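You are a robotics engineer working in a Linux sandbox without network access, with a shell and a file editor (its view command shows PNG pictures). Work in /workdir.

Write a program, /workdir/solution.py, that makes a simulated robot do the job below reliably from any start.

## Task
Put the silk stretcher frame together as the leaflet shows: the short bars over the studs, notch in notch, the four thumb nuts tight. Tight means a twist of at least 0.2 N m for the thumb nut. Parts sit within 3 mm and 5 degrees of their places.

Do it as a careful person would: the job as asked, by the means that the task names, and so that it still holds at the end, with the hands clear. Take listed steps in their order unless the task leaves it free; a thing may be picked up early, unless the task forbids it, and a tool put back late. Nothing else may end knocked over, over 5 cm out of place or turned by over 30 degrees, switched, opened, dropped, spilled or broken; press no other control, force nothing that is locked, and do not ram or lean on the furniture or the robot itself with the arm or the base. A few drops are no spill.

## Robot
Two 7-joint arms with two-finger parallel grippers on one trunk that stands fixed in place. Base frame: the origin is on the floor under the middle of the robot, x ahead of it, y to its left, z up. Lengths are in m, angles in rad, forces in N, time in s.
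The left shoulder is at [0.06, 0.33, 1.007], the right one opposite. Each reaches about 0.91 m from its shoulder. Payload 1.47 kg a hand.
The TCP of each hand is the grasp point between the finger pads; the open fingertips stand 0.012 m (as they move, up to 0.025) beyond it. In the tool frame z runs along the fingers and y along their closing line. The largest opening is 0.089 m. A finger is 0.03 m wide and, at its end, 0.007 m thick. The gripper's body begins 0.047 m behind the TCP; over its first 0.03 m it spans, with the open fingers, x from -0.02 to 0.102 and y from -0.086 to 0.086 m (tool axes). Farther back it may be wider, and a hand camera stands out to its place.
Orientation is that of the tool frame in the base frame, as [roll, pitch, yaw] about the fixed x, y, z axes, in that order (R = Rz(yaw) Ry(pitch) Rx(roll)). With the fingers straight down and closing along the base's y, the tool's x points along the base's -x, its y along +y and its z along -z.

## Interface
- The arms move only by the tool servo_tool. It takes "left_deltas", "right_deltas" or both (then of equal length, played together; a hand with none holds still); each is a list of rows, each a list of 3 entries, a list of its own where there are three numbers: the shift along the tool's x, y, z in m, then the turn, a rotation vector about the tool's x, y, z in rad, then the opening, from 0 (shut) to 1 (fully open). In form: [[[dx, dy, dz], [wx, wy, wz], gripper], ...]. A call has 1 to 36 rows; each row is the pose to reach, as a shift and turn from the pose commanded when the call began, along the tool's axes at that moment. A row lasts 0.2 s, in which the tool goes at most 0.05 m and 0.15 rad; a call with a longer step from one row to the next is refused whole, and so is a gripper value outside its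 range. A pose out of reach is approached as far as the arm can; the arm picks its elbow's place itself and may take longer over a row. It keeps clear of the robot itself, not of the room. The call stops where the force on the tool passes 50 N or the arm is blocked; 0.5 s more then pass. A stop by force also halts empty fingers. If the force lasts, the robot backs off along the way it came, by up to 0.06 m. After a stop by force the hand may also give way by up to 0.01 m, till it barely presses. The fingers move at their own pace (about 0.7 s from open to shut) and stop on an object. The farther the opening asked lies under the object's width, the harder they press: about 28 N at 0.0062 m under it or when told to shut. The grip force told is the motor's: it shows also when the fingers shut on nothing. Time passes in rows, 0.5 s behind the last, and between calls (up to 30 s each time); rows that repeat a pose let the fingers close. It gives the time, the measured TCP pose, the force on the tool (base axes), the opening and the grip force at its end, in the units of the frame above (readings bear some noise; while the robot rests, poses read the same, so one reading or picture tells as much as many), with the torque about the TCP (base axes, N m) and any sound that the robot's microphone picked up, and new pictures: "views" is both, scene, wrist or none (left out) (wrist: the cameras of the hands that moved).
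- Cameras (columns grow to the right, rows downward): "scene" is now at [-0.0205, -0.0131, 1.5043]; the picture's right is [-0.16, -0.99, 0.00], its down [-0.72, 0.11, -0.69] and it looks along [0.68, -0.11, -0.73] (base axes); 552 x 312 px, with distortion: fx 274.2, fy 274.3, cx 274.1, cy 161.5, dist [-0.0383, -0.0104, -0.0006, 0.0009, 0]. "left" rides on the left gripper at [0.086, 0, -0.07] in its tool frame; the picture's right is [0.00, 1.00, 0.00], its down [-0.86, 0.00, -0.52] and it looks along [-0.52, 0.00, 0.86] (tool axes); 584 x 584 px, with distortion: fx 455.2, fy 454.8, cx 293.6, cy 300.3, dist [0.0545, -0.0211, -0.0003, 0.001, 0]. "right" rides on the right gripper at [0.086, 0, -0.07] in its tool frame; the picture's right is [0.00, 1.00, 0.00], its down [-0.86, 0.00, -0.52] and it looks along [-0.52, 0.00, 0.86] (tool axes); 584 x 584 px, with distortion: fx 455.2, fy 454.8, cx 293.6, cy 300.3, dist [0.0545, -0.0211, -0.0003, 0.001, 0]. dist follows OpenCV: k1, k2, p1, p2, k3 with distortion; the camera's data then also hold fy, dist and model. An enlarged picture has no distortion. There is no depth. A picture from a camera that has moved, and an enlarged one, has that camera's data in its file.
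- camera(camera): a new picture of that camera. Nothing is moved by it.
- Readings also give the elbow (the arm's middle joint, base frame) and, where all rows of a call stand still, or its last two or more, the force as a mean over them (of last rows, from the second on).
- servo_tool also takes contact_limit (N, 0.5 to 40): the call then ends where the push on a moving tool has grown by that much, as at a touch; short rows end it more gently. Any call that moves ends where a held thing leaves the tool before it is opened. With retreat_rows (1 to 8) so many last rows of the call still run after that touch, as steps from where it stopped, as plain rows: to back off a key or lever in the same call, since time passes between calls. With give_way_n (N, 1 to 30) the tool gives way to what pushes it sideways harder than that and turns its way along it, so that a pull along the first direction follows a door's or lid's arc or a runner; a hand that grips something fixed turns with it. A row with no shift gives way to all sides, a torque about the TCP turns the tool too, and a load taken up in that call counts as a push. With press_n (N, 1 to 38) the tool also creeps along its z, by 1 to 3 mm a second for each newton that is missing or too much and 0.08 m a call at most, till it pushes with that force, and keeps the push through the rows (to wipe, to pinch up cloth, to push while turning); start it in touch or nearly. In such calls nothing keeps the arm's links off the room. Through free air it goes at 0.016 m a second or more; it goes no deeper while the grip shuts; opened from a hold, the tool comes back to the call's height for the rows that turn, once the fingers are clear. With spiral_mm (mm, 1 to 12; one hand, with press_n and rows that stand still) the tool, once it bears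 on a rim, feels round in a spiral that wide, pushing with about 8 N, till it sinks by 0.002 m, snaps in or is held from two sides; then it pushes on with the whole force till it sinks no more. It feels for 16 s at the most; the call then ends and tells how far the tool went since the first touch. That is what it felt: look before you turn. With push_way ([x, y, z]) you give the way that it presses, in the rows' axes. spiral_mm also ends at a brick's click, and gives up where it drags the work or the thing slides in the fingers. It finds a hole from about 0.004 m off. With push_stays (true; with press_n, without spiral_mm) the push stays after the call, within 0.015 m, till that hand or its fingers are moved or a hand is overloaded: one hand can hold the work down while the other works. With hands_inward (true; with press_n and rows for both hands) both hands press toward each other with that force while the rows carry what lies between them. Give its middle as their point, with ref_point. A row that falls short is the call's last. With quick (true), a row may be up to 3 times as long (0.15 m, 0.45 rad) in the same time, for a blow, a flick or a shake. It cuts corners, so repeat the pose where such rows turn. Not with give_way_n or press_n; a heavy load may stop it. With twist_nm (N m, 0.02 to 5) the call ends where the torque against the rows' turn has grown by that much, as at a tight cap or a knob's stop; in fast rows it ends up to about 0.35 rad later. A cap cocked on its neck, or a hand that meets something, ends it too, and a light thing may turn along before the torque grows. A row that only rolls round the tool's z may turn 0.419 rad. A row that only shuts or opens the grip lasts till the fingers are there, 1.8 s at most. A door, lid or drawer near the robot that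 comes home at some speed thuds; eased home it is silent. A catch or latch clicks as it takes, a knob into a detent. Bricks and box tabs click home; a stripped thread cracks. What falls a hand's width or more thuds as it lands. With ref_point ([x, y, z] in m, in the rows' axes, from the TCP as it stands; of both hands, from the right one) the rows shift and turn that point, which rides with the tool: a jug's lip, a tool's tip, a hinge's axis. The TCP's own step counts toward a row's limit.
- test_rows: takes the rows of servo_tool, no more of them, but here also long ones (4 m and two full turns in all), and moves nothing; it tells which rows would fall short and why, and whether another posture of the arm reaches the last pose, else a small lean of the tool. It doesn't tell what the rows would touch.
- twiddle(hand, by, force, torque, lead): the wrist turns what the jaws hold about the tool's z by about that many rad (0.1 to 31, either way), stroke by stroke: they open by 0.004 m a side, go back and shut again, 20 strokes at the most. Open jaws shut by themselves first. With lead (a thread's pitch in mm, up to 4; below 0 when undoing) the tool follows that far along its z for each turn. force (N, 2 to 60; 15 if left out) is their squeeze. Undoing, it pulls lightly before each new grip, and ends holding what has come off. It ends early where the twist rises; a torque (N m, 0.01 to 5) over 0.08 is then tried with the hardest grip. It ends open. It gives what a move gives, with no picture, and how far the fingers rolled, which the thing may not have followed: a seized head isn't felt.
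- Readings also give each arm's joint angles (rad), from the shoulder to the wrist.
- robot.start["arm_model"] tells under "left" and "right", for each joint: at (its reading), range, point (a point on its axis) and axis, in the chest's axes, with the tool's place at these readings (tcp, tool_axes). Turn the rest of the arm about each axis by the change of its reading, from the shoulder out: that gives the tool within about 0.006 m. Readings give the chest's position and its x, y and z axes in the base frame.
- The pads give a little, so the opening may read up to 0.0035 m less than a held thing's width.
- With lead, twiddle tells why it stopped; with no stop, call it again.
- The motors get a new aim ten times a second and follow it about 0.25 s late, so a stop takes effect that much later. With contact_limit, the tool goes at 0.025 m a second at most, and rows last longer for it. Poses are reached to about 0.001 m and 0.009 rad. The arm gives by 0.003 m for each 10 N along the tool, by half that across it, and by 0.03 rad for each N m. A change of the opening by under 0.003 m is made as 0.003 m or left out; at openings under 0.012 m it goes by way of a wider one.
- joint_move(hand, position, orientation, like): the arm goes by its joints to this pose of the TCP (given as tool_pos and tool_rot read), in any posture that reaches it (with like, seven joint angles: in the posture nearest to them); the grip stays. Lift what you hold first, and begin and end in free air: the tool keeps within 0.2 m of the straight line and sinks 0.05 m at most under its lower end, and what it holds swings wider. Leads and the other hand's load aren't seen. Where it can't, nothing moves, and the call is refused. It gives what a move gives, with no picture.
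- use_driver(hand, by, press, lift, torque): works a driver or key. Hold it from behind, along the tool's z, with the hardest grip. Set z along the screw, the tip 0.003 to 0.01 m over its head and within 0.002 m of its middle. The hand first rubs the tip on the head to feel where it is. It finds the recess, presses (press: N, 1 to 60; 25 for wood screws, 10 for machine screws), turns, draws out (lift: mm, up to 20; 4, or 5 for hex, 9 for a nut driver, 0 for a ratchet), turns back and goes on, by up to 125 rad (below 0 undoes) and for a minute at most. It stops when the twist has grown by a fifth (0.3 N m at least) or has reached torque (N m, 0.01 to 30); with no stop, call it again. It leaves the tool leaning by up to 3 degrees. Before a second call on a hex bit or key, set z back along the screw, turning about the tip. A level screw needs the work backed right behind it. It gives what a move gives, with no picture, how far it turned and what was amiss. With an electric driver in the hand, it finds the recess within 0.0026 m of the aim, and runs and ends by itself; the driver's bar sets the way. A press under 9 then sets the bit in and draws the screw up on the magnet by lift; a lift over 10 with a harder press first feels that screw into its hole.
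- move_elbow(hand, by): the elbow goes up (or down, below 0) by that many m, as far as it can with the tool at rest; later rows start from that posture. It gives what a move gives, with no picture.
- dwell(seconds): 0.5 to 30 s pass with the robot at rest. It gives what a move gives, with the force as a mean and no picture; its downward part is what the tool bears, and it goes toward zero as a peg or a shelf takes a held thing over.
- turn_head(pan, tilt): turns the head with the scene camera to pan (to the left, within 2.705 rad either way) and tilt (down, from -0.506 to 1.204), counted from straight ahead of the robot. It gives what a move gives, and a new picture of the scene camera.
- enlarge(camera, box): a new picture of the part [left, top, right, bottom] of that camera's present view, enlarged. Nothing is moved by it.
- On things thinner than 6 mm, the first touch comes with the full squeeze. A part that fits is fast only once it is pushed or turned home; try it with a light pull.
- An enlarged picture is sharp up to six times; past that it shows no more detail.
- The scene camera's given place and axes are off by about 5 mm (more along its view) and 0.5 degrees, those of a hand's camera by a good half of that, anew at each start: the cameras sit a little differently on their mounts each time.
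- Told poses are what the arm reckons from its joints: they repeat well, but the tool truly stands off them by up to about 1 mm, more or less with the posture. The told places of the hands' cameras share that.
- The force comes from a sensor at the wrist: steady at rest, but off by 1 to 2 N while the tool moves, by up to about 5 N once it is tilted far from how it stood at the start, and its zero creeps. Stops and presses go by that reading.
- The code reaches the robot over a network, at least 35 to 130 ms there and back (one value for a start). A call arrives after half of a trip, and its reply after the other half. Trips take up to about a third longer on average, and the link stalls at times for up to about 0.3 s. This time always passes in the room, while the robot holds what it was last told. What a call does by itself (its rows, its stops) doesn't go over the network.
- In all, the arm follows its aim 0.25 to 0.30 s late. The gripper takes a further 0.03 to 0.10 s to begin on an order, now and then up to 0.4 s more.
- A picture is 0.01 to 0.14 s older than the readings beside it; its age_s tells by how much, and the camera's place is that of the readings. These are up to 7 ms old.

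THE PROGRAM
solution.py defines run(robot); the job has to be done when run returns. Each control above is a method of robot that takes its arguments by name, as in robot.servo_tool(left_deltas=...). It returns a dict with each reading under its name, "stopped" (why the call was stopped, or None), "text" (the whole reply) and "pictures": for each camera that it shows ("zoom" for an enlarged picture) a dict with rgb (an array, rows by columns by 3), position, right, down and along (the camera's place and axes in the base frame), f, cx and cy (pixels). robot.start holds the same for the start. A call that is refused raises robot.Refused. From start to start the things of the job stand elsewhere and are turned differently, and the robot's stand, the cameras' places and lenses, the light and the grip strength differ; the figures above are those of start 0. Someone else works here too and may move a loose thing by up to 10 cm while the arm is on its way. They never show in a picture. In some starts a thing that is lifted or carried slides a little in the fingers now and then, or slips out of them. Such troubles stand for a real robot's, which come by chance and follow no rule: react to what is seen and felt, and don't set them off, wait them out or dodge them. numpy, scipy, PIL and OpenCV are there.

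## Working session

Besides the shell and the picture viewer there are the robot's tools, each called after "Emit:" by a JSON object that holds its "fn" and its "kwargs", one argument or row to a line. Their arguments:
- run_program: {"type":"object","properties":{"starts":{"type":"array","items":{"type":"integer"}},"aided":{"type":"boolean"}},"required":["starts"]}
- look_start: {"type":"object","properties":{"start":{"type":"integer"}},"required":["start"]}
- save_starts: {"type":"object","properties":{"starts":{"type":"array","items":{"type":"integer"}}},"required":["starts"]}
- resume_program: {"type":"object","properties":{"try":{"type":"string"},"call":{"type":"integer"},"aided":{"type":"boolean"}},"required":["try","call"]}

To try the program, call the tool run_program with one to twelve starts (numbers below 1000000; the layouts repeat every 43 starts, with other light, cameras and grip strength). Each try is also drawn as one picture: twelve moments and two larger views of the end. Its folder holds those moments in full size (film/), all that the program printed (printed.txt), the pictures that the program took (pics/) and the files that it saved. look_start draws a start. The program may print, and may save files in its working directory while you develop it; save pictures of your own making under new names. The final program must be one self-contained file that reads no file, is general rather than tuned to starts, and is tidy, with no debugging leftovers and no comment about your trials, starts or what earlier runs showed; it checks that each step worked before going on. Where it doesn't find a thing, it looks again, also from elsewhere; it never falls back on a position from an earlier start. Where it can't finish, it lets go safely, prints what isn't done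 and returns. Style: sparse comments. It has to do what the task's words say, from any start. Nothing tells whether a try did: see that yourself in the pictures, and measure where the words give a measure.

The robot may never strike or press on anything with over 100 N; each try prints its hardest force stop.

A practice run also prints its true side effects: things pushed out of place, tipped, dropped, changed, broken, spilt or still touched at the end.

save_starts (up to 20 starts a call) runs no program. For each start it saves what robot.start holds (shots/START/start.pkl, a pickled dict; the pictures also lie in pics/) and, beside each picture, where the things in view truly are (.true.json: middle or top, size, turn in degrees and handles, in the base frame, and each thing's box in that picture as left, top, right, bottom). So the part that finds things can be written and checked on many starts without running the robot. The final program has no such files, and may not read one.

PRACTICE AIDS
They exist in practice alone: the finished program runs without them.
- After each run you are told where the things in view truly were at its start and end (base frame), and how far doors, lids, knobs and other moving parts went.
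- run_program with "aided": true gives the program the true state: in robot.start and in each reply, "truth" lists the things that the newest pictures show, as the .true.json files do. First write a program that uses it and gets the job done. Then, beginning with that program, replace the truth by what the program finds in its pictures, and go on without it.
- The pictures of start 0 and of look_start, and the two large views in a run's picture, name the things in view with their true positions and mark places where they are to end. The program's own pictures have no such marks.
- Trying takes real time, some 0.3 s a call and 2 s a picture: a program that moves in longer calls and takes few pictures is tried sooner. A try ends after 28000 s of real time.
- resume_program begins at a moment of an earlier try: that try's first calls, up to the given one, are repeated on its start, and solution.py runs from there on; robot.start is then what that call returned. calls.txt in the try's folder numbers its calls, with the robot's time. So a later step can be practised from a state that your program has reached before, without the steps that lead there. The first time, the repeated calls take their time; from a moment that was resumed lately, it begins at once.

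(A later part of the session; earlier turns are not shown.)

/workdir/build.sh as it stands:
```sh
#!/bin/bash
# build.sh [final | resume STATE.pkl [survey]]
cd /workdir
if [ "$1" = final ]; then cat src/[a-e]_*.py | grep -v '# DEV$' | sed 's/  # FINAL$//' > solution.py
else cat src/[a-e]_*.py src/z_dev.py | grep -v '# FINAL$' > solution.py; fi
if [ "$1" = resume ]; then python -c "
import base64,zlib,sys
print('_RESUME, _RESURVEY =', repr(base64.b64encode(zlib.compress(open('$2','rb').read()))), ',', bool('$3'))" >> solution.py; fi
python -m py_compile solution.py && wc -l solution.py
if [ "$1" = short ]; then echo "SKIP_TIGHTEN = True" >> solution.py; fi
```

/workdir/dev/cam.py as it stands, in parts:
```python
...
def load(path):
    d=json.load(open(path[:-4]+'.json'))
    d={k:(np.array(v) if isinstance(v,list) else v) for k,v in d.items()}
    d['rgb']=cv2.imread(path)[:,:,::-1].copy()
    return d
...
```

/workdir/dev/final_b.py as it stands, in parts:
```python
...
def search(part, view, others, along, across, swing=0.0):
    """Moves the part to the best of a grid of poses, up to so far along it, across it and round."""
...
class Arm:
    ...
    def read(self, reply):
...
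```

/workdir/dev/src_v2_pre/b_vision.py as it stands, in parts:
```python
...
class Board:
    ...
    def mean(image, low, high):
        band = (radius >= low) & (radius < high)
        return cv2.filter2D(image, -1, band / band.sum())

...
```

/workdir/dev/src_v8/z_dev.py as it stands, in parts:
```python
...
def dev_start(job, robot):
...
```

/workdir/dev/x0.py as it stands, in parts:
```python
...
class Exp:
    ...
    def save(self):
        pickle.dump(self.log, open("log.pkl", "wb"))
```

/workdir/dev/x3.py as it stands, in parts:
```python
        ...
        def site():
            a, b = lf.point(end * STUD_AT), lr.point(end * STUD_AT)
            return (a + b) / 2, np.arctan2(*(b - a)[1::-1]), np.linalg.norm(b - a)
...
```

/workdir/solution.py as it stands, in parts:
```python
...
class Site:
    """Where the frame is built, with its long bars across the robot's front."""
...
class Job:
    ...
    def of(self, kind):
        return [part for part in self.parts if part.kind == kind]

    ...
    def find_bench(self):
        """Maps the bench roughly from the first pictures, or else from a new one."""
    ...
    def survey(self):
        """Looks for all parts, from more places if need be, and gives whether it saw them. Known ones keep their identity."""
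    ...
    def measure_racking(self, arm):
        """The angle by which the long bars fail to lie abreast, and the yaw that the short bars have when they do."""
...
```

Emit:
{"fn": "run_program", "kwargs": {
  "starts": [5032,5035,5038,5040,5044,5047,5050,5053,5056,5059,5062,5066]
}}

```text
start 5032: the program ran to its end; ended at 1155 s after 578 calls; force stops 0; side effects: none; picture: runs/048_start5032/film.png
truly, at the start (base frame, m): long frame bar middle [0.686, -0.105, 0.914], turned -95.0 degrees; long frame bar middle [0.613, -0.085, 0.914], turned -87.0 degrees; short frame bar middle [0.617, 0.207, 0.909], turned 108.0 degrees; short frame bar middle [0.644, -0.324, 0.909], turned 2.0 degrees; thumb nut middle [0.5, 0.174, 0.907], turned -137.0 degrees; thumb nut middle [0.542, -0.384, 0.907], turned 165.0 degrees; thumb nut middle [0.517, 0.035, 0.907], turned 10.0 degrees; thumb nut middle [0.539, -0.043, 0.907], turned -19.0 degrees
truly, at the end (base frame, m): long frame bar middle [0.489, -0.068, 0.914], turned -91.0 degrees; long frame bar middle [0.619, -0.072, 0.914], turned -91.0 degrees; short frame bar middle [0.556, 0.045, 0.909], turned 178.0 degrees; short frame bar middle [0.551, -0.185, 0.909], turned -2.0 degrees; thumb nut middle [0.491, 0.047, 0.925], turned -76.0 degrees; thumb nut middle [0.617, -0.187, 0.925], turned -110.0 degrees; thumb nut middle [0.621, 0.043, 0.925], turned 88.0 degrees; thumb nut middle [0.486, -0.183, 0.925], turned 48.0 degrees
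Setback: the thumb nut slipped out of the fingers.
Setback: the long bar slipped out of the fingers.
Setback: the short bar slipped out of the fingers.
Setback: a long bar is not where it should be.
The frame is together and its four thumb nuts are tight.

start 5035: the program ran to its end; ended at 1893 s after 890 calls; force stops 0; side effects: frame nut on the floor; picture: runs/048_start5035/film.png
truly, at the start (base frame, m): long frame bar middle [0.515, -0.18, 0.914], turned -90.0 degrees; long frame bar middle [0.408, -0.193, 0.914], turned 111.0 degrees; short frame bar middle [0.545, 0.132, 0.909], turned 88.0 degrees; short frame bar middle [0.479, -0.434, 0.909], turned 24.0 degrees; thumb nut middle [0.421, 0.081, 0.907], turned 9.0 degrees; thumb nut middle [0.321, -0.475, 0.907], turned -37.0 degrees; thumb nut middle [0.559, -0.071, 0.907], turned 1.0 degrees; thumb nut middle [0.316, -0.419, 0.907], turned -73.0 degrees; frame leaflet middle [0.699, -0.25, 1.02], turned -90.0 degrees
truly, at the end (base frame, m): long frame bar middle [0.485, -0.138, 0.914], turned -91.0 degrees; long frame bar middle [0.355, -0.136, 0.914], turned 89.0 degrees; short frame bar middle [0.422, -0.022, 0.909], turned 179.0 degrees; short frame bar middle [0.418, -0.252, 0.909], turned -1.0 degrees; thumb nut middle [0.483, -0.253, 0.925], turned 52.0 degrees; thumb nut middle [0.357, -0.021, 0.925], turned -42.0 degrees; thumb nut middle [0.353, -0.251, 0.925], turned 21.0 degrees
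Setback: the thumb nut slipped out of the fingers.
Setback: not all parts are to be seen.
Setback: not all parts are to be seen.
Setback: not all parts are to be seen.
Setback: not all parts are to be seen.
Setback: not all parts are to be seen.
Setback: not all parts are to be seen.
Not done. Left are thumb nuts to put on: 1, thumb nuts to tighten: 1.

start 5038: the program ran to its end; ended at 851 s after 380 calls; force stops 0; side effects: none; picture: runs/048_start5038/film.png
truly, at the start (base frame, m): long frame bar middle [0.475, 0.079, 0.914], turned 83.0 degrees; long frame bar middle [0.552, 0.025, 0.914], turned -90.0 degrees; short frame bar middle [0.567, 0.371, 0.909], turned -133.0 degrees; short frame bar middle [0.551, -0.254, 0.909], turned 0.0 degrees; thumb nut middle [0.635, 0.071, 0.907], turned -62.0 degrees; thumb nut middle [0.576, -0.162, 0.907], turned 126.0 degrees; thumb nut middle [0.627, 0.188, 0.907], turned -49.0 degrees; thumb nut middle [0.566, -0.32, 0.907], turned -40.0 degrees
truly, at the end (base frame, m): long frame bar middle [0.433, 0.002, 0.914], turned 89.0 degrees; long frame bar middle [0.563, 0.001, 0.914], turned -90.0 degrees; short frame bar middle [0.499, 0.117, 0.909], turned 179.0 degrees; short frame bar middle [0.497, -0.113, 0.909], turned 0.0 degrees; thumb nut middle [0.564, 0.116, 0.925], turned 119.0 degrees; thumb nut middle [0.562, -0.114, 0.925], turned -146.0 degrees; thumb nut middle [0.434, 0.117, 0.925], turned 60.0 degrees; thumb nut middle [0.432, -0.113, 0.925], turned 65.0 degrees
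Setback: the fingers met something beside a short bar.
The frame is together and its four thumb nuts are tight.

start 5040: the program ran to its end; ended at 817 s after 400 calls; force stops 0; side effects: none; picture: runs/048_start5040/film.png
truly, at the start (base frame, m): long frame bar middle [0.513, -0.107, 0.914], turned -87.0 degrees; long frame bar middle [0.331, -0.112, 0.914], turned 91.0 degrees; short frame bar middle [0.425, 0.104, 0.909], turned 6.0 degrees; short frame bar middle [0.484, -0.361, 0.909], turned 172.0 degrees; thumb nut middle [0.454, -0.156, 0.907], turned 157.0 degrees; thumb nut middle [0.455, -0.42, 0.907], turned 82.0 degrees; thumb nut middle [0.407, -0.034, 0.907], turned -139.0 degrees; thumb nut middle [0.456, -0.293, 0.907], turned -98.0 degrees; frame leaflet middle [0.699, -0.2, 1.02], turned -90.0 degrees
truly, at the end (base frame, m): long frame bar middle [0.484, 0.152, 0.914], turned -90.0 degrees; long frame bar middle [0.353, 0.152, 0.914], turned 90.0 degrees; short frame bar middle [0.419, 0.267, 0.909], turned 0.0 degrees; short frame bar middle [0.418, 0.037, 0.909], turned -180.0 degrees; thumb nut middle [0.484, 0.267, 0.925], turned -89.0 degrees; thumb nut middle [0.484, 0.037, 0.925], turned -146.0 degrees; thumb nut middle [0.354, 0.267, 0.925], turned -29.0 degrees; thumb nut middle [0.353, 0.037, 0.925], turned 31.0 degrees
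The frame is together and its four thumb nuts are tight.

start 5044: the program ran to its end; ended at 1166 s after 537 calls; force stops 0; side effects: none; picture: runs/048_start5044/film.png
truly, at the start (base frame, m): long frame bar middle [0.59, -0.142, 0.914], turned -95.0 degrees; long frame bar middle [0.475, 0.05, 0.914], turned 99.0 degrees; short frame bar middle [0.627, 0.211, 0.909], turned -89.0 degrees; short frame bar middle [0.525, -0.393, 0.909], turned -2.0 degrees; thumb nut middle [0.489, -0.274, 0.907], turned -159.0 degrees; thumb nut middle [0.493, -0.192, 0.907], turned -135.0 degrees; thumb nut middle [0.574, 0.145, 0.907], turned 138.0 degrees
truly, at the end (base frame, m): long frame bar middle [0.585, -0.056, 0.914], turned -90.0 degrees; long frame bar middle [0.455, -0.056, 0.914], turned 90.0 degrees; short frame bar middle [0.519, 0.059, 0.909], turned 0.0 degrees; short frame bar middle [0.52, -0.171, 0.909], turned 0.0 degrees; thumb nut middle [0.454, 0.059, 0.925], turned -34.0 degrees; thumb nut middle [0.585, -0.171, 0.925], turned -64.0 degrees; thumb nut middle [0.584, 0.059, 0.925], turned -152.0 degrees; thumb nut middle [0.455, -0.171, 0.925], turned 178.0 degrees
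Setback: the long bar slipped out of the fingers.
Setback: the long bar slipped out of the fingers.
Setback: the short bar slipped out of the fingers.
Setback: the thumb nut slipped out of the fingers.
Setback: the thumb nut slipped out of the fingers.
The frame is together and its four thumb nuts are tight.

start 5047: the program ran to its end; ended at 900 s after 428 calls; force stops 0; side effects: none; picture: runs/048_start5047/film.png
truly, at the start (base frame, m): long frame bar middle [0.597, -0.096, 0.914], turned -89.0 degrees; long frame bar middle [0.527, -0.084, 0.914], turned -91.0 degrees; short frame bar middle [0.423, -0.025, 0.909], turned -107.0 degrees; short frame bar middle [0.512, -0.319, 0.909], turned -1.0 degrees; thumb nut middle [0.594, 0.278, 0.907], turned 99.0 degrees; thumb nut middle [0.456, -0.19, 0.907], turned -50.0 degrees; thumb nut middle [0.538, 0.106, 0.907], turned -133.0 degrees; thumb nut middle [0.396, -0.381, 0.907], turned 15.0 degrees; frame leaflet middle [0.749, -0.2, 1.02], turned -90.0 degrees
truly, at the end (base frame, m): long frame bar middle [0.537, -0.005, 0.914], turned -91.0 degrees; long frame bar middle [0.407, -0.003, 0.914], turned -91.0 degrees; short frame bar middle [0.475, 0.111, 0.909], turned -1.0 degrees; short frame bar middle [0.47, -0.119, 0.909], turned -1.0 degrees; thumb nut middle [0.41, 0.112, 0.925], turned -66.0 degrees; thumb nut middle [0.535, -0.12, 0.925], turned 35.0 degrees; thumb nut middle [0.54, 0.11, 0.925], turned -78.0 degrees; thumb nut middle [0.405, -0.118, 0.925], turned 129.0 degrees
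The frame is together and its four thumb nuts are tight.

start 5050: the program ran to its end; ended at 871 s after 408 calls; force stops 0; side effects: none; picture: runs/048_start5050/film.png
truly, at the start (base frame, m): long frame bar middle [0.69, -0.076, 0.914], turned -92.0 degrees; long frame bar middle [0.595, -0.077, 0.914], turned -85.0 degrees; short frame bar middle [0.579, 0.204, 0.909], turned 93.0 degrees; short frame bar middle [0.582, -0.282, 0.909], turned -11.0 degrees; thumb nut middle [0.479, -0.032, 0.907], turned -85.0 degrees; thumb nut middle [0.531, -0.137, 0.907], turned -152.0 degrees; thumb nut middle [0.657, 0.116, 0.907], turned 122.0 degrees; thumb nut middle [0.692, -0.345, 0.907], turned 0.0 degrees
truly, at the end (base frame, m): long frame bar middle [0.493, -0.068, 0.914], turned -90.0 degrees; long frame bar middle [0.624, -0.069, 0.914], turned -90.0 degrees; short frame bar middle [0.559, 0.046, 0.909], turned 180.0 degrees; short frame bar middle [0.558, -0.184, 0.909], turned 0.0 degrees; thumb nut middle [0.494, 0.047, 0.925], turned 5.0 degrees; thumb nut middle [0.623, -0.184, 0.925], turned -65.0 degrees; thumb nut middle [0.624, 0.046, 0.925], turned -151.0 degrees; thumb nut middle [0.493, -0.183, 0.925], turned -126.0 degrees
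Setback: a thumb nut is not where it should be.
The frame is together and its four thumb nuts are tight.

start 5053: the program ran to its end; ended at 801 s after 350 calls; force stops 0; side effects: none; picture: runs/048_start5053/film.png
truly, at the start (base frame, m): long frame bar middle [0.583, -0.212, 0.914], turned -93.0 degrees; long frame bar middle [0.514, -0.207, 0.914], turned -92.0 degrees; short frame bar middle [0.49, -0.025, 0.909], turned 0.0 degrees; short frame bar middle [0.415, -0.447, 0.909], turned -103.0 degrees; thumb nut middle [0.475, 0.089, 0.907], turned 113.0 degrees; thumb nut middle [0.453, -0.24, 0.907], turned 78.0 degrees; thumb nut middle [0.404, -0.165, 0.907], turned 14.0 degrees; thumb nut middle [0.546, -0.414, 0.907], turned 123.0 degrees
truly, at the end (base frame, m): long frame bar middle [0.516, 0.16, 0.914], turned -90.0 degrees; long frame bar middle [0.386, 0.159, 0.914], turned -90.0 degrees; short frame bar middle [0.451, 0.275, 0.909], turned 0.0 degrees; short frame bar middle [0.451, 0.045, 0.909], turned 0.0 degrees; thumb nut middle [0.386, 0.274, 0.925], turned -146.0 degrees; thumb nut middle [0.386, 0.044, 0.925], turned -165.0 degrees; thumb nut middle [0.516, 0.275, 0.925], turned 138.0 degrees; thumb nut middle [0.516, 0.045, 0.925], turned -107.0 degrees
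The frame is together and its four thumb nuts are tight.

start 5056: the program ran to its end; ended at 902 s after 409 calls; force stops 0; side effects: none; picture: runs/048_start5056/film.png
truly, at the start (base frame, m): long frame bar middle [0.563, -0.152, 0.914], turned -93.0 degrees; long frame bar middle [0.49, -0.101, 0.914], turned -99.0 degrees; short frame bar middle [0.423, 0.196, 0.909], turned -79.0 degrees; short frame bar middle [0.507, -0.34, 0.909], turned 5.0 degrees; thumb nut middle [0.416, -0.005, 0.907], turned 100.0 degrees; thumb nut middle [0.476, -0.421, 0.907], turned -11.0 degrees; thumb nut middle [0.594, 0.194, 0.907], turned -129.0 degrees; thumb nut middle [0.391, -0.173, 0.907], turned -115.0 degrees; frame leaflet middle [0.749, -0.2, 1.02], turned -90.0 degrees
truly, at the end (base frame, m): long frame bar middle [0.393, 0.18, 0.914], turned -90.0 degrees; long frame bar middle [0.523, 0.183, 0.914], turned -90.0 degrees; short frame bar middle [0.458, 0.297, 0.909], turned 1.0 degrees; short frame bar middle [0.458, 0.067, 0.909], turned 1.0 degrees; thumb nut middle [0.394, 0.295, 0.925], turned -142.0 degrees; thumb nut middle [0.523, 0.068, 0.925], turned 122.0 degrees; thumb nut middle [0.523, 0.298, 0.925], turned 96.0 degrees; thumb nut middle [0.393, 0.065, 0.925], turned -18.0 degrees
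Setback: a long bar is not where it should be.
Setback: something is in the way of the long bar.
The frame is together and its four thumb nuts are tight.

start 5059: the program ran to its end; ended at 968 s after 463 calls; force stops 0; side effects: none; picture: runs/048_start5059/film.png
truly, at the start (base frame, m): long frame bar middle [0.695, -0.183, 0.914], turned -95.0 degrees; long frame bar middle [0.616, -0.179, 0.914], turned -84.0 degrees; short frame bar middle [0.612, 0.154, 0.909], turned 18.0 degrees; short frame bar middle [0.59, -0.401, 0.909], turned 21.0 degrees; thumb nut middle [0.535, -0.158, 0.907], turned -83.0 degrees; thumb nut middle [0.567, -0.496, 0.907], turned -53.0 degrees; thumb nut middle [0.543, -0.067, 0.907], turned -58.0 degrees; thumb nut middle [0.553, -0.217, 0.907], turned -144.0 degrees
truly, at the end (base frame, m): long frame bar middle [0.625, 0.028, 0.914], turned -91.0 degrees; long frame bar middle [0.495, 0.028, 0.914], turned -91.0 degrees; short frame bar middle [0.561, 0.143, 0.909], turned 0.0 degrees; short frame bar middle [0.558, -0.087, 0.909], turned 0.0 degrees; thumb nut middle [0.496, 0.143, 0.925], turned 28.0 degrees; thumb nut middle [0.494, -0.087, 0.925], turned 69.0 degrees; thumb nut middle [0.626, 0.143, 0.925], turned 37.0 degrees; thumb nut middle [0.624, -0.087, 0.925], turned -55.0 degrees
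Setback: the short bar slipped out of the fingers.
The frame is together and its four thumb nuts are tight.

start 5062: the program ran to its end; ended at 796 s after 381 calls; force stops 0; side effects: none; picture: runs/048_start5062/film.png
truly, at the start (base frame, m): long frame bar middle [0.639, -0.083, 0.914], turned -90.0 degrees; long frame bar middle [0.578, -0.021, 0.914], turned -92.0 degrees; short frame bar middle [0.508, -0.091, 0.909], turned -81.0 degrees; short frame bar middle [0.54, -0.283, 0.909], turned 9.0 degrees; thumb nut middle [0.474, 0.137, 0.907], turned -111.0 degrees; thumb nut middle [0.509, -0.361, 0.907], turned -37.0 degrees; thumb nut middle [0.622, 0.163, 0.907], turned 119.0 degrees; thumb nut middle [0.653, -0.347, 0.907], turned -14.0 degrees
truly, at the end (base frame, m): long frame bar middle [0.587, -0.048, 0.914], turned -90.0 degrees; long frame bar middle [0.457, -0.048, 0.914], turned -90.0 degrees; short frame bar middle [0.522, 0.067, 0.909], turned 0.0 degrees; short frame bar middle [0.521, -0.162, 0.909], turned 0.0 degrees; thumb nut middle [0.456, -0.163, 0.925], turned 1.0 degrees; thumb nut middle [0.587, -0.163, 0.925], turned 58.0 degrees; thumb nut middle [0.588, 0.067, 0.925], turned -130.0 degrees; thumb nut middle [0.457, 0.067, 0.925], turned 125.0 degrees
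The frame is together and its four thumb nuts are tight.

start 5066: the program ran to its end; ended at 827 s after 401 calls; force stops 0; side effects: none; picture: runs/048_start5066/film.png
truly, at the start (base frame, m): long frame bar middle [0.593, -0.205, 0.914], turned -95.0 degrees; long frame bar middle [0.504, -0.219, 0.914], turned -91.0 degrees; short frame bar middle [0.511, -0.012, 0.909], turned 6.0 degrees; short frame bar middle [0.483, -0.445, 0.909], turned 176.0 degrees; thumb nut middle [0.363, 0.032, 0.907], turned -87.0 degrees; thumb nut middle [0.423, -0.299, 0.907], turned -106.0 degrees; thumb nut middle [0.454, 0.08, 0.907], turned 109.0 degrees; thumb nut middle [0.378, -0.14, 0.907], turned 178.0 degrees
truly, at the end (base frame, m): long frame bar middle [0.404, -0.211, 0.914], turned -90.0 degrees; long frame bar middle [0.534, -0.212, 0.914], turned -91.0 degrees; short frame bar middle [0.47, -0.096, 0.909], turned 0.0 degrees; short frame bar middle [0.468, -0.326, 0.909], turned 179.0 degrees; thumb nut middle [0.535, -0.097, 0.925], turned -5.0 degrees; thumb nut middle [0.405, -0.096, 0.925], turned 41.0 degrees; thumb nut middle [0.533, -0.327, 0.925], turned 143.0 degrees; thumb nut middle [0.403, -0.326, 0.925], turned -134.0 degrees
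The frame is together and its four thumb nuts are tight.
```

View /workdir/runs/048_start5035/film.png

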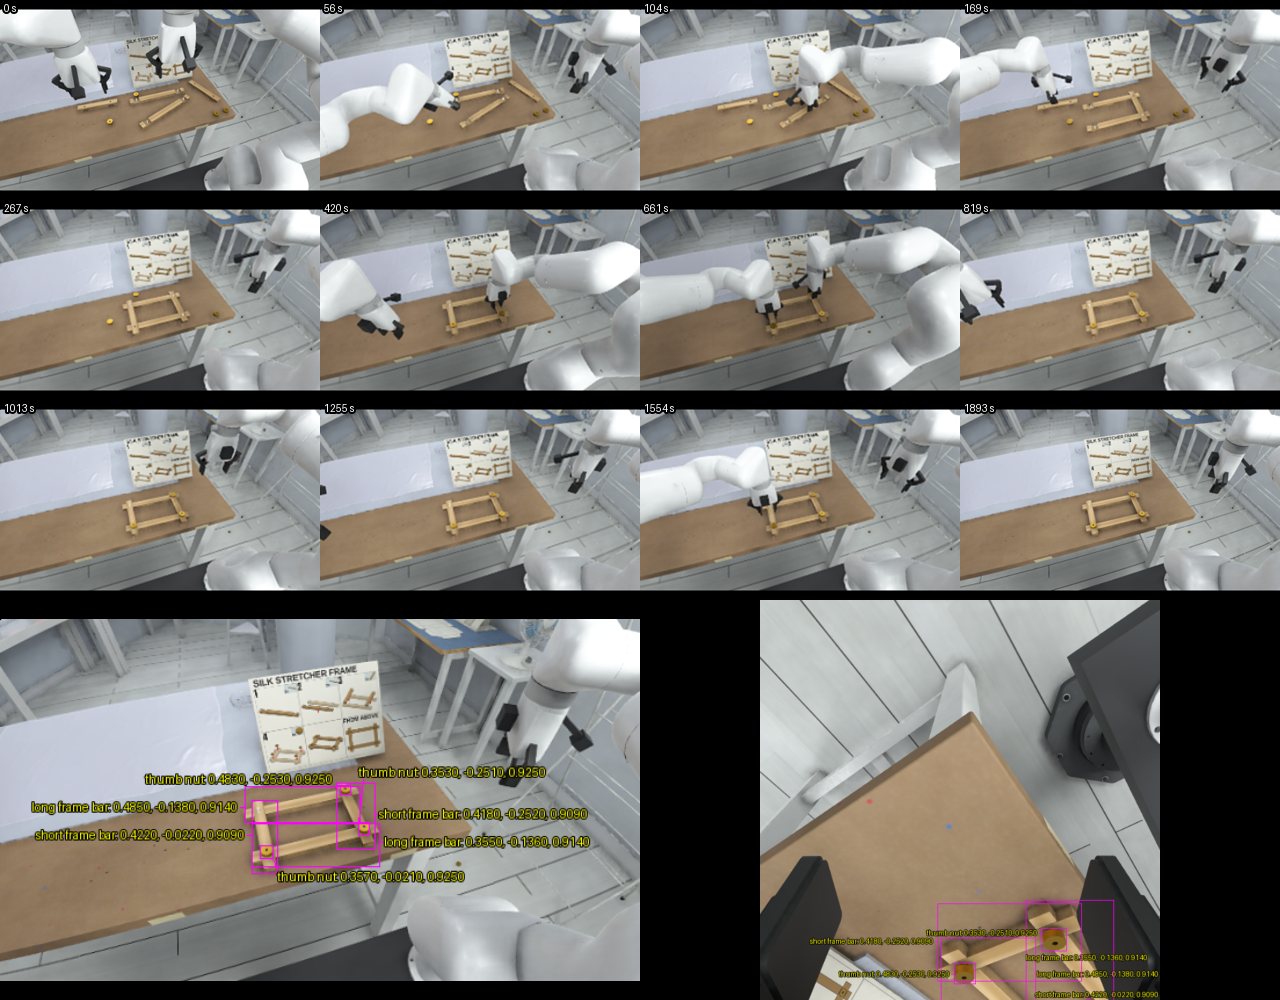

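```bash
cd /workdir; ls runs/048_start5035 runs/048_start5035/film | head -40; ls runs/048_start5035/pics | head -80 | tr '\n' ' '; sed -n 28,60p runs/048_start5035/calls.txt
```

```text
runs/048_start5035:
calls.txt
film
film.png
pics
printed.txt
solution.py

runs/048_start5035/film:
00_0s.png
01_56s.png
02_104s.png
03_169s.png
04_267s.png
05_420s.png
06_661s.png
07_819s.png
08_1013s.png
09_1255s.png
10_1554s.png
11_1893s.png
000_left.json 000_left.png 000_right.json 000_right.png 000_scene.json 000_scene.png 004_left.json 004_left.png 006_left.json 006_left.png 010_right.json 010_right.png 013_right.json 013_right.png 016_right.json 016_right.png 018_right.json 018_right.png 021_right.json 021_right.png 023_right.json 023_right.png 026_right.json 026_right.png 030_left.json 030_left.png 032_left.json 032_left.png 035_left.json 035_left.png 037_left.json 037_left.png 040_left.json 040_left.png 046_right.json 046_right.png 051_right.json 051_right.png 054_right.json 054_right.png 064_right.json 064_right.png 066_right.json 066_right.png 071_right.json 071_right.png 076_right.json 076_right.png 085_right.json 085_right.png 087_right.json 087_right.png 092_right.json 092_right.png 095_right.json 095_right.png 103_right.json 103_right.png 106_right.json 106_right.png 115_left.json 115_left.png 119_left.json 119_left.png 123_left.json 123_left.png 132_left.json 132_left.png 138_left.json 138_left.png 142_right.json 142_right.png 147_right.json 147_right.png 155_right.json 155_right.png 157_right.json 157_right.png 163_left.json 163_left.png 28 59.2 s servo_tool
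29 59.3 s camera
30 63.0 s servo_tool
31 63.1 s camera
32 68.5 s servo_tool
33 73.7 s servo_tool
34 76.5 s servo_tool
35 76.6 s camera
36 77.9 s servo_tool
37 80.3 s servo_tool
38 81.9 s servo_tool
39 82.0 s camera
40 83.7 s servo_tool
41 84.9 s servo_tool
42 85.0 s camera
43 86.3 s servo_tool
44 89.6 s servo_tool
45 90.7 s servo_tool
46 92.3 s servo_tool
47 93.7 s servo_tool
48 97.7 s servo_tool
49 97.8 s camera
50 102.3 s servo_tool
51 102.4 s camera
52 103.7 s servo_tool
53 106.1 s servo_tool
54 107.7 s servo_tool
55 107.8 s camera
56 109.4 s servo_tool
57 110.5 s servo_tool
58 112.3 s servo_tool
59 112.4 s camera
60 113.7 s servo_tool
```

```bash
cd /workdir; d=runs/048_start5035; sed -n 108,135p $d/calls.txt | tr '\n' ';'; echo; python - <<'EOF'
import json,glob,numpy as np
from PIL import Image
d='runs/048_start5035/pics/'
fs=sorted(glob.glob(d+'*.json'))
sel=[f for f in fs if 123<=int(f.split('/')[-1][:3])<=170]
for f in sel:
    j=json.load(open(f)); print(f.split('/')[-1], {k:(np.round(v,3).tolist() if k in('position','along') else v) for k,v in j.items() if k in('position','along','time_s')})
ims=[Image.open(f[:-4]+'png').resize((390,390)) for f in sel[:9]]
m=Image.new('RGB',(390*3,390*3))
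for i,im in enumerate(ims): m.paste(im,(390*(i%3),390*(i//3)))
m.save('dev/m.png')
EOF
```

```text
108 197.9 s servo_tool;109 198.9 s servo_tool;110 200.5 s servo_tool;111 200.6 s camera;112 201.9 s servo_tool;113 205.7 s servo_tool;114 208.1 s servo_tool;115 208.2 s camera;116 209.5 s servo_tool;117 211.9 s servo_tool;118 213.2 s servo_tool;119 213.3 s camera;120 215.0 s servo_tool;121 216.0 s servo_tool;122 217.6 s servo_tool;123 223.5 s servo_tool;124 225.3 s servo_tool;125 227.1 s move_elbow;126 227.1 s camera;127 229.4 s servo_tool;128 229.5 s camera;129 234.8 s servo_tool;130 240.0 s servo_tool;131 241.4 s move_elbow;132 244.8 s servo_tool;133 244.9 s camera;134 247.2 s servo_tool;135 247.3 s camera;
123_left.json {'position': [0.506, -0.027, 1.048], 'along': [-0.518, 0.002, -0.856]}
132_left.json {'position': [0.508, -0.026, 1.022], 'along': [-0.523, -0.002, -0.852]}
138_left.json {'position': [0.508, -0.026, 1.049], 'along': [-0.509, 0.0, -0.861]}
142_right.json {'position': [0.394, -0.517, 1.048], 'along': [-0.447, 0.258, -0.857]}
147_right.json {'position': [0.394, -0.517, 1.0], 'along': [-0.447, 0.258, -0.857]}
155_right.json {'position': [0.27, -0.263, 1.219], 'along': [0.466, -0.217, -0.858]}
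157_right.json {'position': [0.262, -0.118, 1.219], 'along': [0.516, 0.047, -0.855]}
163_left.json {'position': [0.27, 0.264, 1.22], 'along': [0.471, 0.224, -0.853]}
165_left.json {'position': [0.262, 0.119, 1.221], 'along': [0.514, -0.048, -0.856]}
167_left.json {'position': [0.322, 0.009, 1.17], 'along': [0.517, 0.064, -0.854]}
170_left.json {'position': [0.344, 0.199, 1.17], 'along': [0.504, 0.132, -0.853]}
```

View /workdir/dev/m.png

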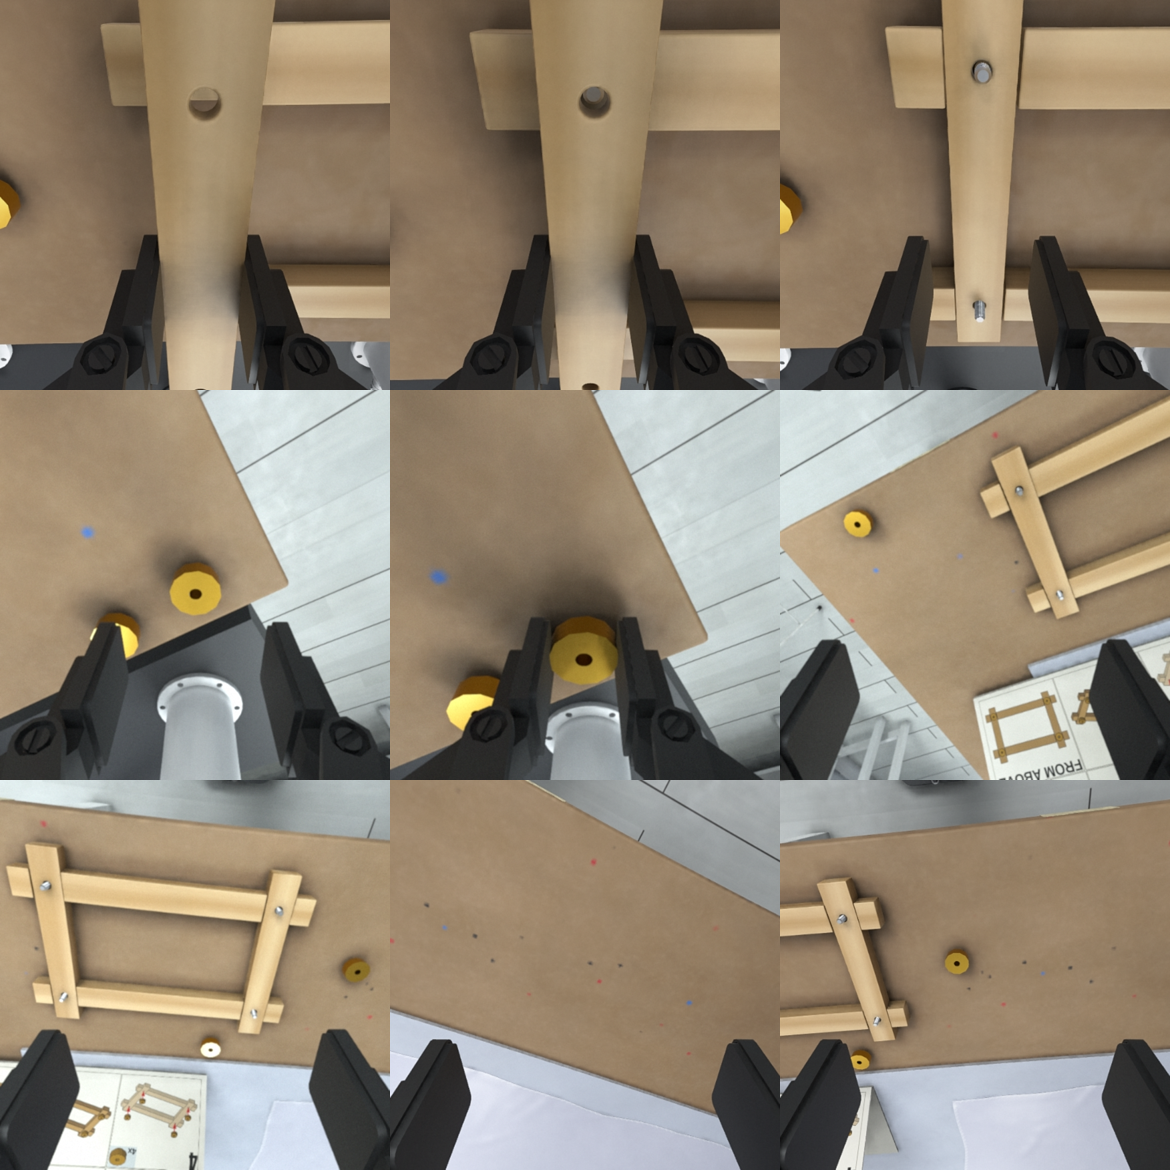

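```bash
cd /workdir; cat > dev/t22.py <<'EOF'
import glob,re,numpy as np
rows=[]
for f in sorted(glob.glob('runs/0[2-4]*_start*/notes.txt')):
    L=open(f).read().splitlines()
    for i,l in enumerate(L):
        if 'SETBACK the thumb nut slipped' not in l: continue
        takes=[k for k in range(i) if ' take ' in L[k]]
        if not takes: continue
        t=L[takes[-1]]
        m=re.findall(r'\[([^\]]*)\]',t)
        src=np.array(m[0].split(),float)[:2]; dst=np.array(m[1].split(),float)[:2]
        def nuts(line): return [np.array(x.split(','),float) for x in re.findall(r'n\[([^\]]*)\]',line)]
        after=[k for k in range(i,len(L)) if ' survey ' in L[k] and len(nuts(L[k]))==4]
        before=[k for k in range(i) if ' survey ' in L[k]]
        if not after: print(f,'LOST'); continue
        known=[n[:2] for n in nuts(L[before[-1]])] if before else []
        for k in takes:
            if k>(before[-1] if before else 0) and k!=takes[-1] and ' nut ' in L[k]:
                known.append(np.array(re.findall(r'\[([^\]]*)\]',L[k])[1].split(),float)[:2])
        known=[p for p in known if np.linalg.norm(p-src)>4]
        cand=[n for n in nuts(L[after[0]]) if all(np.linalg.norm(n[:2]-p)>8 for p in known)]
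        stop=[x for x in L[takes[-1]:i] if 'STOPPED' in x]
        c0=int(re.search(r'c(\d+)',[x for x in L[takes[-1]:i] if 'closed' in x][-1]).group(1)) if any('closed' in x for x in L[takes[-1]:i]) else 0
        c1=int(re.search(r'c(\d+)',l).group(1))
        row=re.search(r'row (\d+)',stop[-1]).group(1) if stop else '-'
        for n in cand[:1]:
            u=(dst-src)/np.linalg.norm(dst-src); d=n[:2]-src
            print(f[5:-10],'call+',c1-c0,'row',row,'trip',int(np.linalg.norm(dst-src)),'moved',int(np.linalg.norm(d)),'along',int(d@u),'across',int(d@[-u[1],u[0]]),'d',d,'z',n[2],'pitch',n[4],len(cand))
EOF
python dev/t22.py
```

```text
Traceback (most recent call last):
  File "/workdir/dev/t22.py", line 13, in <module>
    after=[k for k in range(i,len(L)) if ' survey ' in L[k] and len(nuts(L[k]))==4]
                                                                    ~~~~^^^^^^
  File "/workdir/dev/t22.py", line 12, in nuts
    def nuts(line): return [np.array(x.split(','),float) for x in re.findall(r'n\[([^\]]*)\]',line)]
                            ~~~~~~~~^^^^^^^^^^^^^^^^^^^^
ValueError: could not convert string to float: '455 139   0  88'
```

```bash
cd /workdir; sed -n '/^class Part/,/^def /p' src/b_vision.py | head -120; sed -n '/^class Board/,/^def /p' src/b_vision.py
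```

```text
class Part:
    def __init__(self, kind, pos, yaw=0.0, pitch=0.0, roll=0.0):
        self.kind, self.state = kind, np.array([*pos, yaw, pitch, roll], float)

    pos = property(lambda self: self.state[:3])
    yaw = property(lambda self: self.state[YAW])
    pitch = property(lambda self: self.state[PITCH])
    roll = property(lambda self: self.state[ROLL])
    tilt = property(lambda self: np.arccos(self.axes()[2, 2]))
    middle = property(lambda self: self.point(0.0, 0.0, 0.01 if self.kind == "nut" else 0.009))

    def copy(self):
        return Part(self.kind, self.pos, *self.state[YAW:])

    def axes(self):
        (c, cp, cr), (s, sp, sr) = np.cos(self.state[YAW:]), np.sin(self.state[YAW:])
        return np.array([[c * cp, -s, c * sp], [s * cp, c, s * sp], [-sp, 0.0, cp]]) @ [[1, 0, 0], [0, cr, -sr], [0, sr, cr]]

    def point(self, along, across=0.0, up=0.0):
        return self.pos + self.axes() @ [along, across, up]

    def heights(self):
        """Its lowest and its highest point, studs aside."""
        along, across, up = self.axes()[2]
        if self.kind == "nut":
            levels, radii = np.array([0.0, COLLAR_HEIGHT, HEIGHT["nut"]]), np.array([COLLAR_RADIUS, NUT_RADIUS, NUT_RADIUS])
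            spread = radii * np.hypot(along, across)
        else:
            levels, spread = np.array([0.0, HEIGHT[self.kind]]), abs(along) * HALF_LENGTH[self.kind] + abs(across) * HALF_WIDTH
        return self.pos[2] + (up * levels - spread).min(), self.pos[2] + (up * levels + spread).max()

    def is_perched(self):
        """Whether it lies on something other than the bench; a bar that is not upright counts as well."""
        low, high = self.heights()
        return low > 0.005 if self.kind == "nut" else high > HEIGHT[self.kind] + 0.006 or abs(self.roll) > 0.15

    def put(self, middle, yaw, pitch, roll=0.0):
        self.state[YAW:] = yaw, pitch, roll
        self.state[:3] += middle - self.middle
        return self

    def rest_at(self, point, level=0.0):
        """Moves it, turned as it is, over the point, so that it rests on this level."""
        self.state[:3] += np.array([*point[:2], level]) - [*self.middle[:2], self.heights()[0]]
        return self

    def square_to(self, yaw):
        """Turns it as fingers do that close across this yaw."""
        if self.kind == "nut":
            up = self.axes()[:, 2]
            return self.put(self.middle, yaw, np.arctan2(up @ heading(yaw), up[2]))
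        way, face = np.sign(np.cos(self.yaw - yaw)), round(self.roll / (np.pi / 2)) * np.pi / 2
        return self.put(self.middle, yaw + wrap(self.yaw - yaw, np.pi), way * self.pitch, way * face)

    def settle(self):
        """Rounds a freely fitted pose to lying on a face, where it nearly does. A nut's pitch ends at or below 0."""
        if self.kind == "nut":
            up, face = self.axes()[:, 2], round(self.tilt / (np.pi / 2)) * np.pi / 2
            self.put(self.middle, np.arctan2(-up[1], -up[0]), -(face if abs(self.tilt - face) < 0.2 else self.tilt))
        elif not self.is_perched():
            self.put(self.middle, self.yaw, 0.0)
        return self if self.is_perched() else self.rest_at(self.middle)

    def distance(self, points):
        """Signed distance of points from the footprint, seen from above."""
        local = (np.asarray(points)[..., :2] - self.middle[:2]) @ rot_z(self.yaw)[:2, :2]
        if self.kind == "nut":
            return np.linalg.norm(local, axis=-1) - HALF_LENGTH["nut"]
        over = np.abs(local) - [HALF_LENGTH[self.kind], HALF_WIDTH]
        return np.linalg.norm(np.maximum(over, 0), axis=-1) + np.minimum(over.max(-1), 0)

    def joints(self):
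        """Where a bar's two studs or holes are, at its foot."""
        return np.array([self.point(way * JOINT_AT[self.kind]) for way in (1, -1)])

    def rim(self):
        """Points that cover the footprint's outline."""
        if self.kind == "nut":
            local = ring(HALF_LENGTH["nut"], 12)[:, :2]
        else:
            half = HALF_LENGTH[self.kind]
            local = np.array(list(itertools.product(np.arange(-half, half + 1e-6, 0.01), (-HALF_WIDTH, 0, HALF_WIDTH))))
        return self.middle[:2] + local @ rot_z(self.yaw)[:2, :2].T


def ring(radius, count):
class Board:
    """The bare brown strip of the bench that the parts lie on."""

    def __init__(self, views):
        votes = np.zeros((2,) + Grid.points.shape[:2])
        for view in views:
            layers, sharpness = Grid.flatten(view, 0.0)
            votes += [sharpness * (layers[..., WARM] > 60) * (layers[..., LIGHT] > 40), sharpness]
        labels, count = ndimage.label(ndimage.binary_opening(votes[0] > 0.4 * votes[1], iterations=3))
        if not count:
            raise Setback("the bench is not in view")
        mask = ndimage.binary_fill_holes(labels == 1 + np.argmax(np.bincount(labels.ravel())[1:]))
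        self.front = np.median(Grid.xs[np.argmax(mask, 0)[mask.any(0)]])
        right = np.percentile(Grid.ys[np.argmax(mask, 1)[mask.any(1)]], 30)
        behind = ~mask & (Grid.points[..., 0] > self.front + 0.2) & (Grid.points[..., 1] > right + 0.04)
        self.inside, self.free = Grid.depth(mask), -Grid.depth(behind)

    def margin(self, points):
        return Grid.lookup(self.inside, points).min(-1)

    def room(self, points):
        """Distance of the points from whatever stands behind the strip; the leaflet there leans back."""
        return Grid.lookup(self.free, points - points[..., 2:] * [0.3, 0.0, 0.0]).min(-1)


def peaks(score, floor, apart, limit):
```

```bash
cd /workdir; sed -i "s/np.array(x.split(','),float)/np.array(x.replace(',',' ').split()+[0]*6,float)[:6]/" dev/t22.py; python dev/t22.py
```

```text
020_start10 call+ 2 row 5 trip 437 moved 2 along 0 across 2 d [2.38 1.76] z 0.0 pitch 0.0 1
020_start10 call+ 2 row 5 trip 436 moved 1 along 0 across 1 d [1.43 0.86] z 0.0 pitch 0.0 1
020_start10 call+ 2 row 5 trip 148 moved 0 along 0 across 0 d [-0.62 -0.24] z 0.0 pitch 0.0 1
020_start31 call+ 3 row 14 trip 458 moved 187 along 176 across 64 d [-134.86  130.8 ] z 0.0 pitch 0.0 1
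runs/020_start31/notes.txt LOST
runs/020_start33/notes.txt LOST
023_start33 call+ 3 row 9 trip 2 moved 33 along 32 across 8 d [ -0.77 -33.87] z 0.0 pitch 0.0 1
024_start3 call+ 2 row 5 trip 180 moved 1 along 0 across 1 d [ 1.3  -0.68] z 0.0 pitch 0.0 1
024_start3 call+ 3 row 13 trip 258 moved 124 along 122 across 23 d [-83.58  92.04] z 0.0 pitch 0.0 1
024_start3 call+ 2 row 5 trip 115 moved 1 along 1 across 0 d [0.73 1.28] z 0.0 pitch 0.0 1
025_start13 call+ 2 row 5 trip 331 moved 1 along 0 across -1 d [ 1.51 -0.66] z 0.0 pitch 0.0 1
025_start14 call+ 2 row 5 trip 244 moved 41 along -9 across 40 d [ 33.92 -23.98] z 15.0 pitch -3142.0 1
025_start17 call+ 3 row 7 trip 92 moved 99 along 99 across 7 d [ -3.72 -99.55] z 13.0 pitch -1571.0 1
025_start21 call+ 2 row 5 trip 456 moved 2 along 0 across -2 d [-2.43  0.16] z 0.0 pitch 0.0 1
025_start24 call+ 4 row 6 trip 421 moved 54 along 54 across 3 d [ 2.5  54.43] z 0.0 pitch 0.0 1
031_start1 call+ 2 row 5 trip 93 moved 1 along -1 across 0 d [ 0.91 -0.93] z 0.0 pitch 0.0 1
runs/032_start25/notes.txt LOST
032_start26 call+ 2 row 5 trip 159 moved 0 along 0 across 0 d [0.75 0.31] z 0.0 pitch 0.0 1
032_start26 call+ 3 row 11 trip 296 moved 112 along 111 across -13 d [ -8.63 111.95] z 0.0 pitch 0.0 1
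032_start35 call+ 3 row 6 trip 197 moved 105 along 91 across -53 d [-96.75 -43.29] z 15.0 pitch -3142.0 1
032_start36 call+ 2 row 5 trip 196 moved 45 along 35 across 27 d [ 31.35 -32.47] z 15.0 pitch -3142.0 1
032_start36 call+ 4 row 11 trip 567 moved 549 along 549 across 0 d [  5.07 549.24] z 15.0 pitch -3142.0 1
033_start61 call+ 2 row 5 trip 201 moved 1 along -1 across 0 d [ 0.52 -1.64] z 0.0 pitch 0.0 1
033_start61 call+ 2 row 5 trip 202 moved 2 along 0 across -2 d [2.21 0.83] z 6.0 pitch -776.0 1
033_start61 call+ 2 row 5 trip 156 moved 1 along 0 across -1 d [-1.57 -0.55] z 0.0 pitch 0.0 1
033_start75 call+ 3 row 6 trip 185 moved 73 along 73 across 0 d [  7.97 -73.48] z 0.0 pitch 0.0 1
033_start75 call+ 3 row 17 trip 271 moved 177 along 177 across 13 d [ 91.25 152.64] z 0.0 pitch 0.0 1
033_start75 call+ 3 row 19 trip 308 moved 194 along 182 across -68 d [ -96.62 -169.24] z 0.0 pitch 0.0 1
033_start75 call+ 2 row 5 trip 166 moved 0 along 0 across 0 d [ 0.07 -0.45] z 0.0 pitch 0.0 1
034_start124 call+ 3 row 8 trip 190 moved 134 along 133 across 5 d [-19.87 132.63] z 0.0 pitch 0.0 1
034_start45 call+ 2 row 4 trip 128 moved 2 along 0 across -1 d [ 1.88 -0.93] z 0.0 pitch 0.0 1
034_start45 call+ 4 row 17 trip 125 moved 57 along 56 across -7 d [48.04 30.71] z 0.0 pitch 0.0 1
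034_start45 call+ 4 row 4 trip 373 moved 21 along 21 across -1 d [ -0.96 -21.68] z 0.0 pitch 0.0 1
034_start47 call+ 2 row 4 trip 235 moved 1 along 0 across 0 d [-0.35  1.04] z 0.0 pitch 0.0 1
034_start47 call+ 3 row 19 trip 235 moved 160 along 160 across -3 d [117.   109.45] z 0.0 pitch 0.0 1
034_start48 call+ 4 row 4 trip 247 moved 34 along 23 across -25 d [-34.72   0.92] z 0.0 pitch 0.0 1
034_start48 call+ 3 row 6 trip 185 moved 51 along 50 across -5 d [-25.61 -44.23] z 0.0 pitch 0.0 1
037_start59 call+ 2 row 5 trip 105 moved 2 along 1 across 1 d [-2.3   0.63] z 0.0 pitch 0.0 1
037_start59 call+ 4 row 4 trip 250 moved 46 along 31 across -33 d [-46.12   5.03] z 0.0 pitch 0.0 1
037_start59 call+ 3 row 6 trip 96 moved 22 along -12 across -18 d [-22.62   0.09] z 15.0 pitch -3142.0 1
037_start60 call+ 3 row 7 trip 90 moved 132 along 131 across -16 d [ -32.11 -128.74] z 15.0 pitch -3142.0 1
037_start60 call+ 3 row 9 trip 297 moved 79 along 78 across 7 d [31.4  72.75] z 0.0 pitch 0.0 1
037_start60 call+ 4 row 13 trip 670 moved 198 along 133 across 146 d [-187.01   65.34] z 0.0 pitch 0.0 1
037_start62 call+ 2 row 5 trip 193 moved 3 along -2 across -2 d [-2.4   2.01] z 0.0 pitch 0.0 1
037_start62 call+ 3 row 6 trip 94 moved 43 along 41 across -11 d [-23.52 -36.26] z 13.0 pitch -1571.0 1
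037_start63 call+ 4 row 7 trip 233 moved 89 along 89 across 2 d [34.34 83.17] z 0.0 pitch 0.0 1
037_start63 call+ 3 row 8 trip 429 moved 140 along 84 across 111 d [-119.06   74.51] z 15.0 pitch -3142.0 1
037_start67 call+ 2 row 5 trip 324 moved 1 along 0 across -1 d [-1.5  -0.68] z 0.0 pitch 0.0 1
037_start67 call+ 4 row 17 trip 415 moved 275 along 275 across -2 d [-54.17 270.61] z 0.0 pitch 0.0 1
037_start67 call+ 4 row 18 trip 305 moved 232 along 231 across 19 d [ 49.67 226.82] z 0.0 pitch 0.0 1
037_start67 call+ 3 row 5 trip 305 moved 37 along 36 across 8 d [-19.24  32.7 ] z 12.0 pitch -1359.0 1
037_start67 call+ 2 row 5 trip 303 moved 2 along 2 across 0 d [-0.8   2.11] z 0.0 pitch 0.0 1
043_start3029 call+ 3 row 6 trip 253 moved 86 along 68 across 53 d [-86.72   1.65] z 0.0 pitch 0.0 1
043_start3029 call+ 4 row 12 trip 192 moved 93 along 90 across 20 d [-68.74  62.85] z 0.0 pitch 0.0 1
043_start3029 call+ 4 row 5 trip 103 moved 44 along 43 across -10 d [-8.1 43.6] z 15.0 pitch -3142.0 1
043_start3029 call+ 3 row 18 trip 36 moved 23 along 21 across -9 d [  4.72 -23.12] z 15.0 pitch -3142.0 1
043_start3029 call+ 2 row 5 trip 99 moved 40 along -7 across 40 d [-29.17 -28.48] z 15.0 pitch -3142.0 1
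043_start3034 call+ 7 row 8 trip 296 moved 295 along 295 across 0 d [ 30.79 294.29] z 0.0 pitch 0.0 1
043_start3034 call+ 3 row 27 trip 646 moved 321 along 314 across 66 d [-177.01  268.17] z 0.0 pitch 0.0 1
043_start3036 call+ 3 row 17 trip 193 moved 103 along 103 across -3 d [66.8 79.2] z 20.0 pitch -2341.0 1
043_start3036 call+ 3 row 6 trip 395 moved 86 along 78 across 36 d [ 57.38 -64.51] z 15.0 pitch -3142.0 1
043_start3040 call+ 3 row 20 trip 70 moved 93 along 89 across -25 d [-43.7  -82.41] z 18.0 pitch 0.0 1
043_start3040 call+ 2 row 5 trip 99 moved 42 along 0 across -42 d [-20.05 -37.97] z 15.0 pitch -3142.0 1
047_start4048 call+ 4 row 7 trip 505 moved 35 along 32 across 14 d [-7.66 35.07] z 15.0 pitch -3142.0 1
047_start4056 call+ 2 row 5 trip 82 moved 0 along 0 across 0 d [0.83 0.43] z 0.0 pitch 0.0 1
047_start4076 call+ 3 row 5 trip 140 moved 112 along 108 across 29 d [-111.98   10.51] z 15.0 pitch -3142.0 1
047_start4076 call+ 4 row 11 trip 98 moved 111 along 108 across -23 d [-53.33  97.98] z 15.0 pitch -3142.0 1
047_start4078 call+ 2 row 5 trip 70 moved 35 along 9 across 34 d [-32.85  13.81] z 15.0 pitch -3142.0 1
```

```bash
cd /workdir; tail -3 runs/048_start5056/calls.txt; ./build.sh; cat >> solution.py <<'EOF'


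def run(robot):
    job = Job(robot)
    dev_start(job, robot)
    job.find_bench()
    job.survey()
    job.site = Site(*np.mean([bar.pos[:2] for bar in job.of("long")], axis=0))
    print([(p.kind, np.round(p.state * 1e3, 1).tolist()) for p in job.parts])
    base = job.site.viewpoint
    for arm in job.arms:
        for dx, dy, dyaw, lean in ((0, 0, 0, 0.25), (0.01, 0.02, 0, 0.25), (-0.01, -0.02, 0.1, 0.25), (0, 0, -0.2, 0.3), (0.1, 0, np.pi, 0.25)):
            job.site.viewpoint = base[0] + [dx, dy, 0], base[1] + dyaw, lean
            try:
                print(arm.name, dx, dy, dyaw, np.round(np.array(job.measure_racking(arm)) * 1e3, 1), [np.round(p.state[[0, 1, 3]] * 1e3, 1).tolist() for p in job.of("long")])
            except Setback as s:
                print(arm.name, s)
EOF
```

```text
407 896.3 s servo_tool
408 896.4 s camera
409 901.8 s servo_tool
2039 solution.py
```

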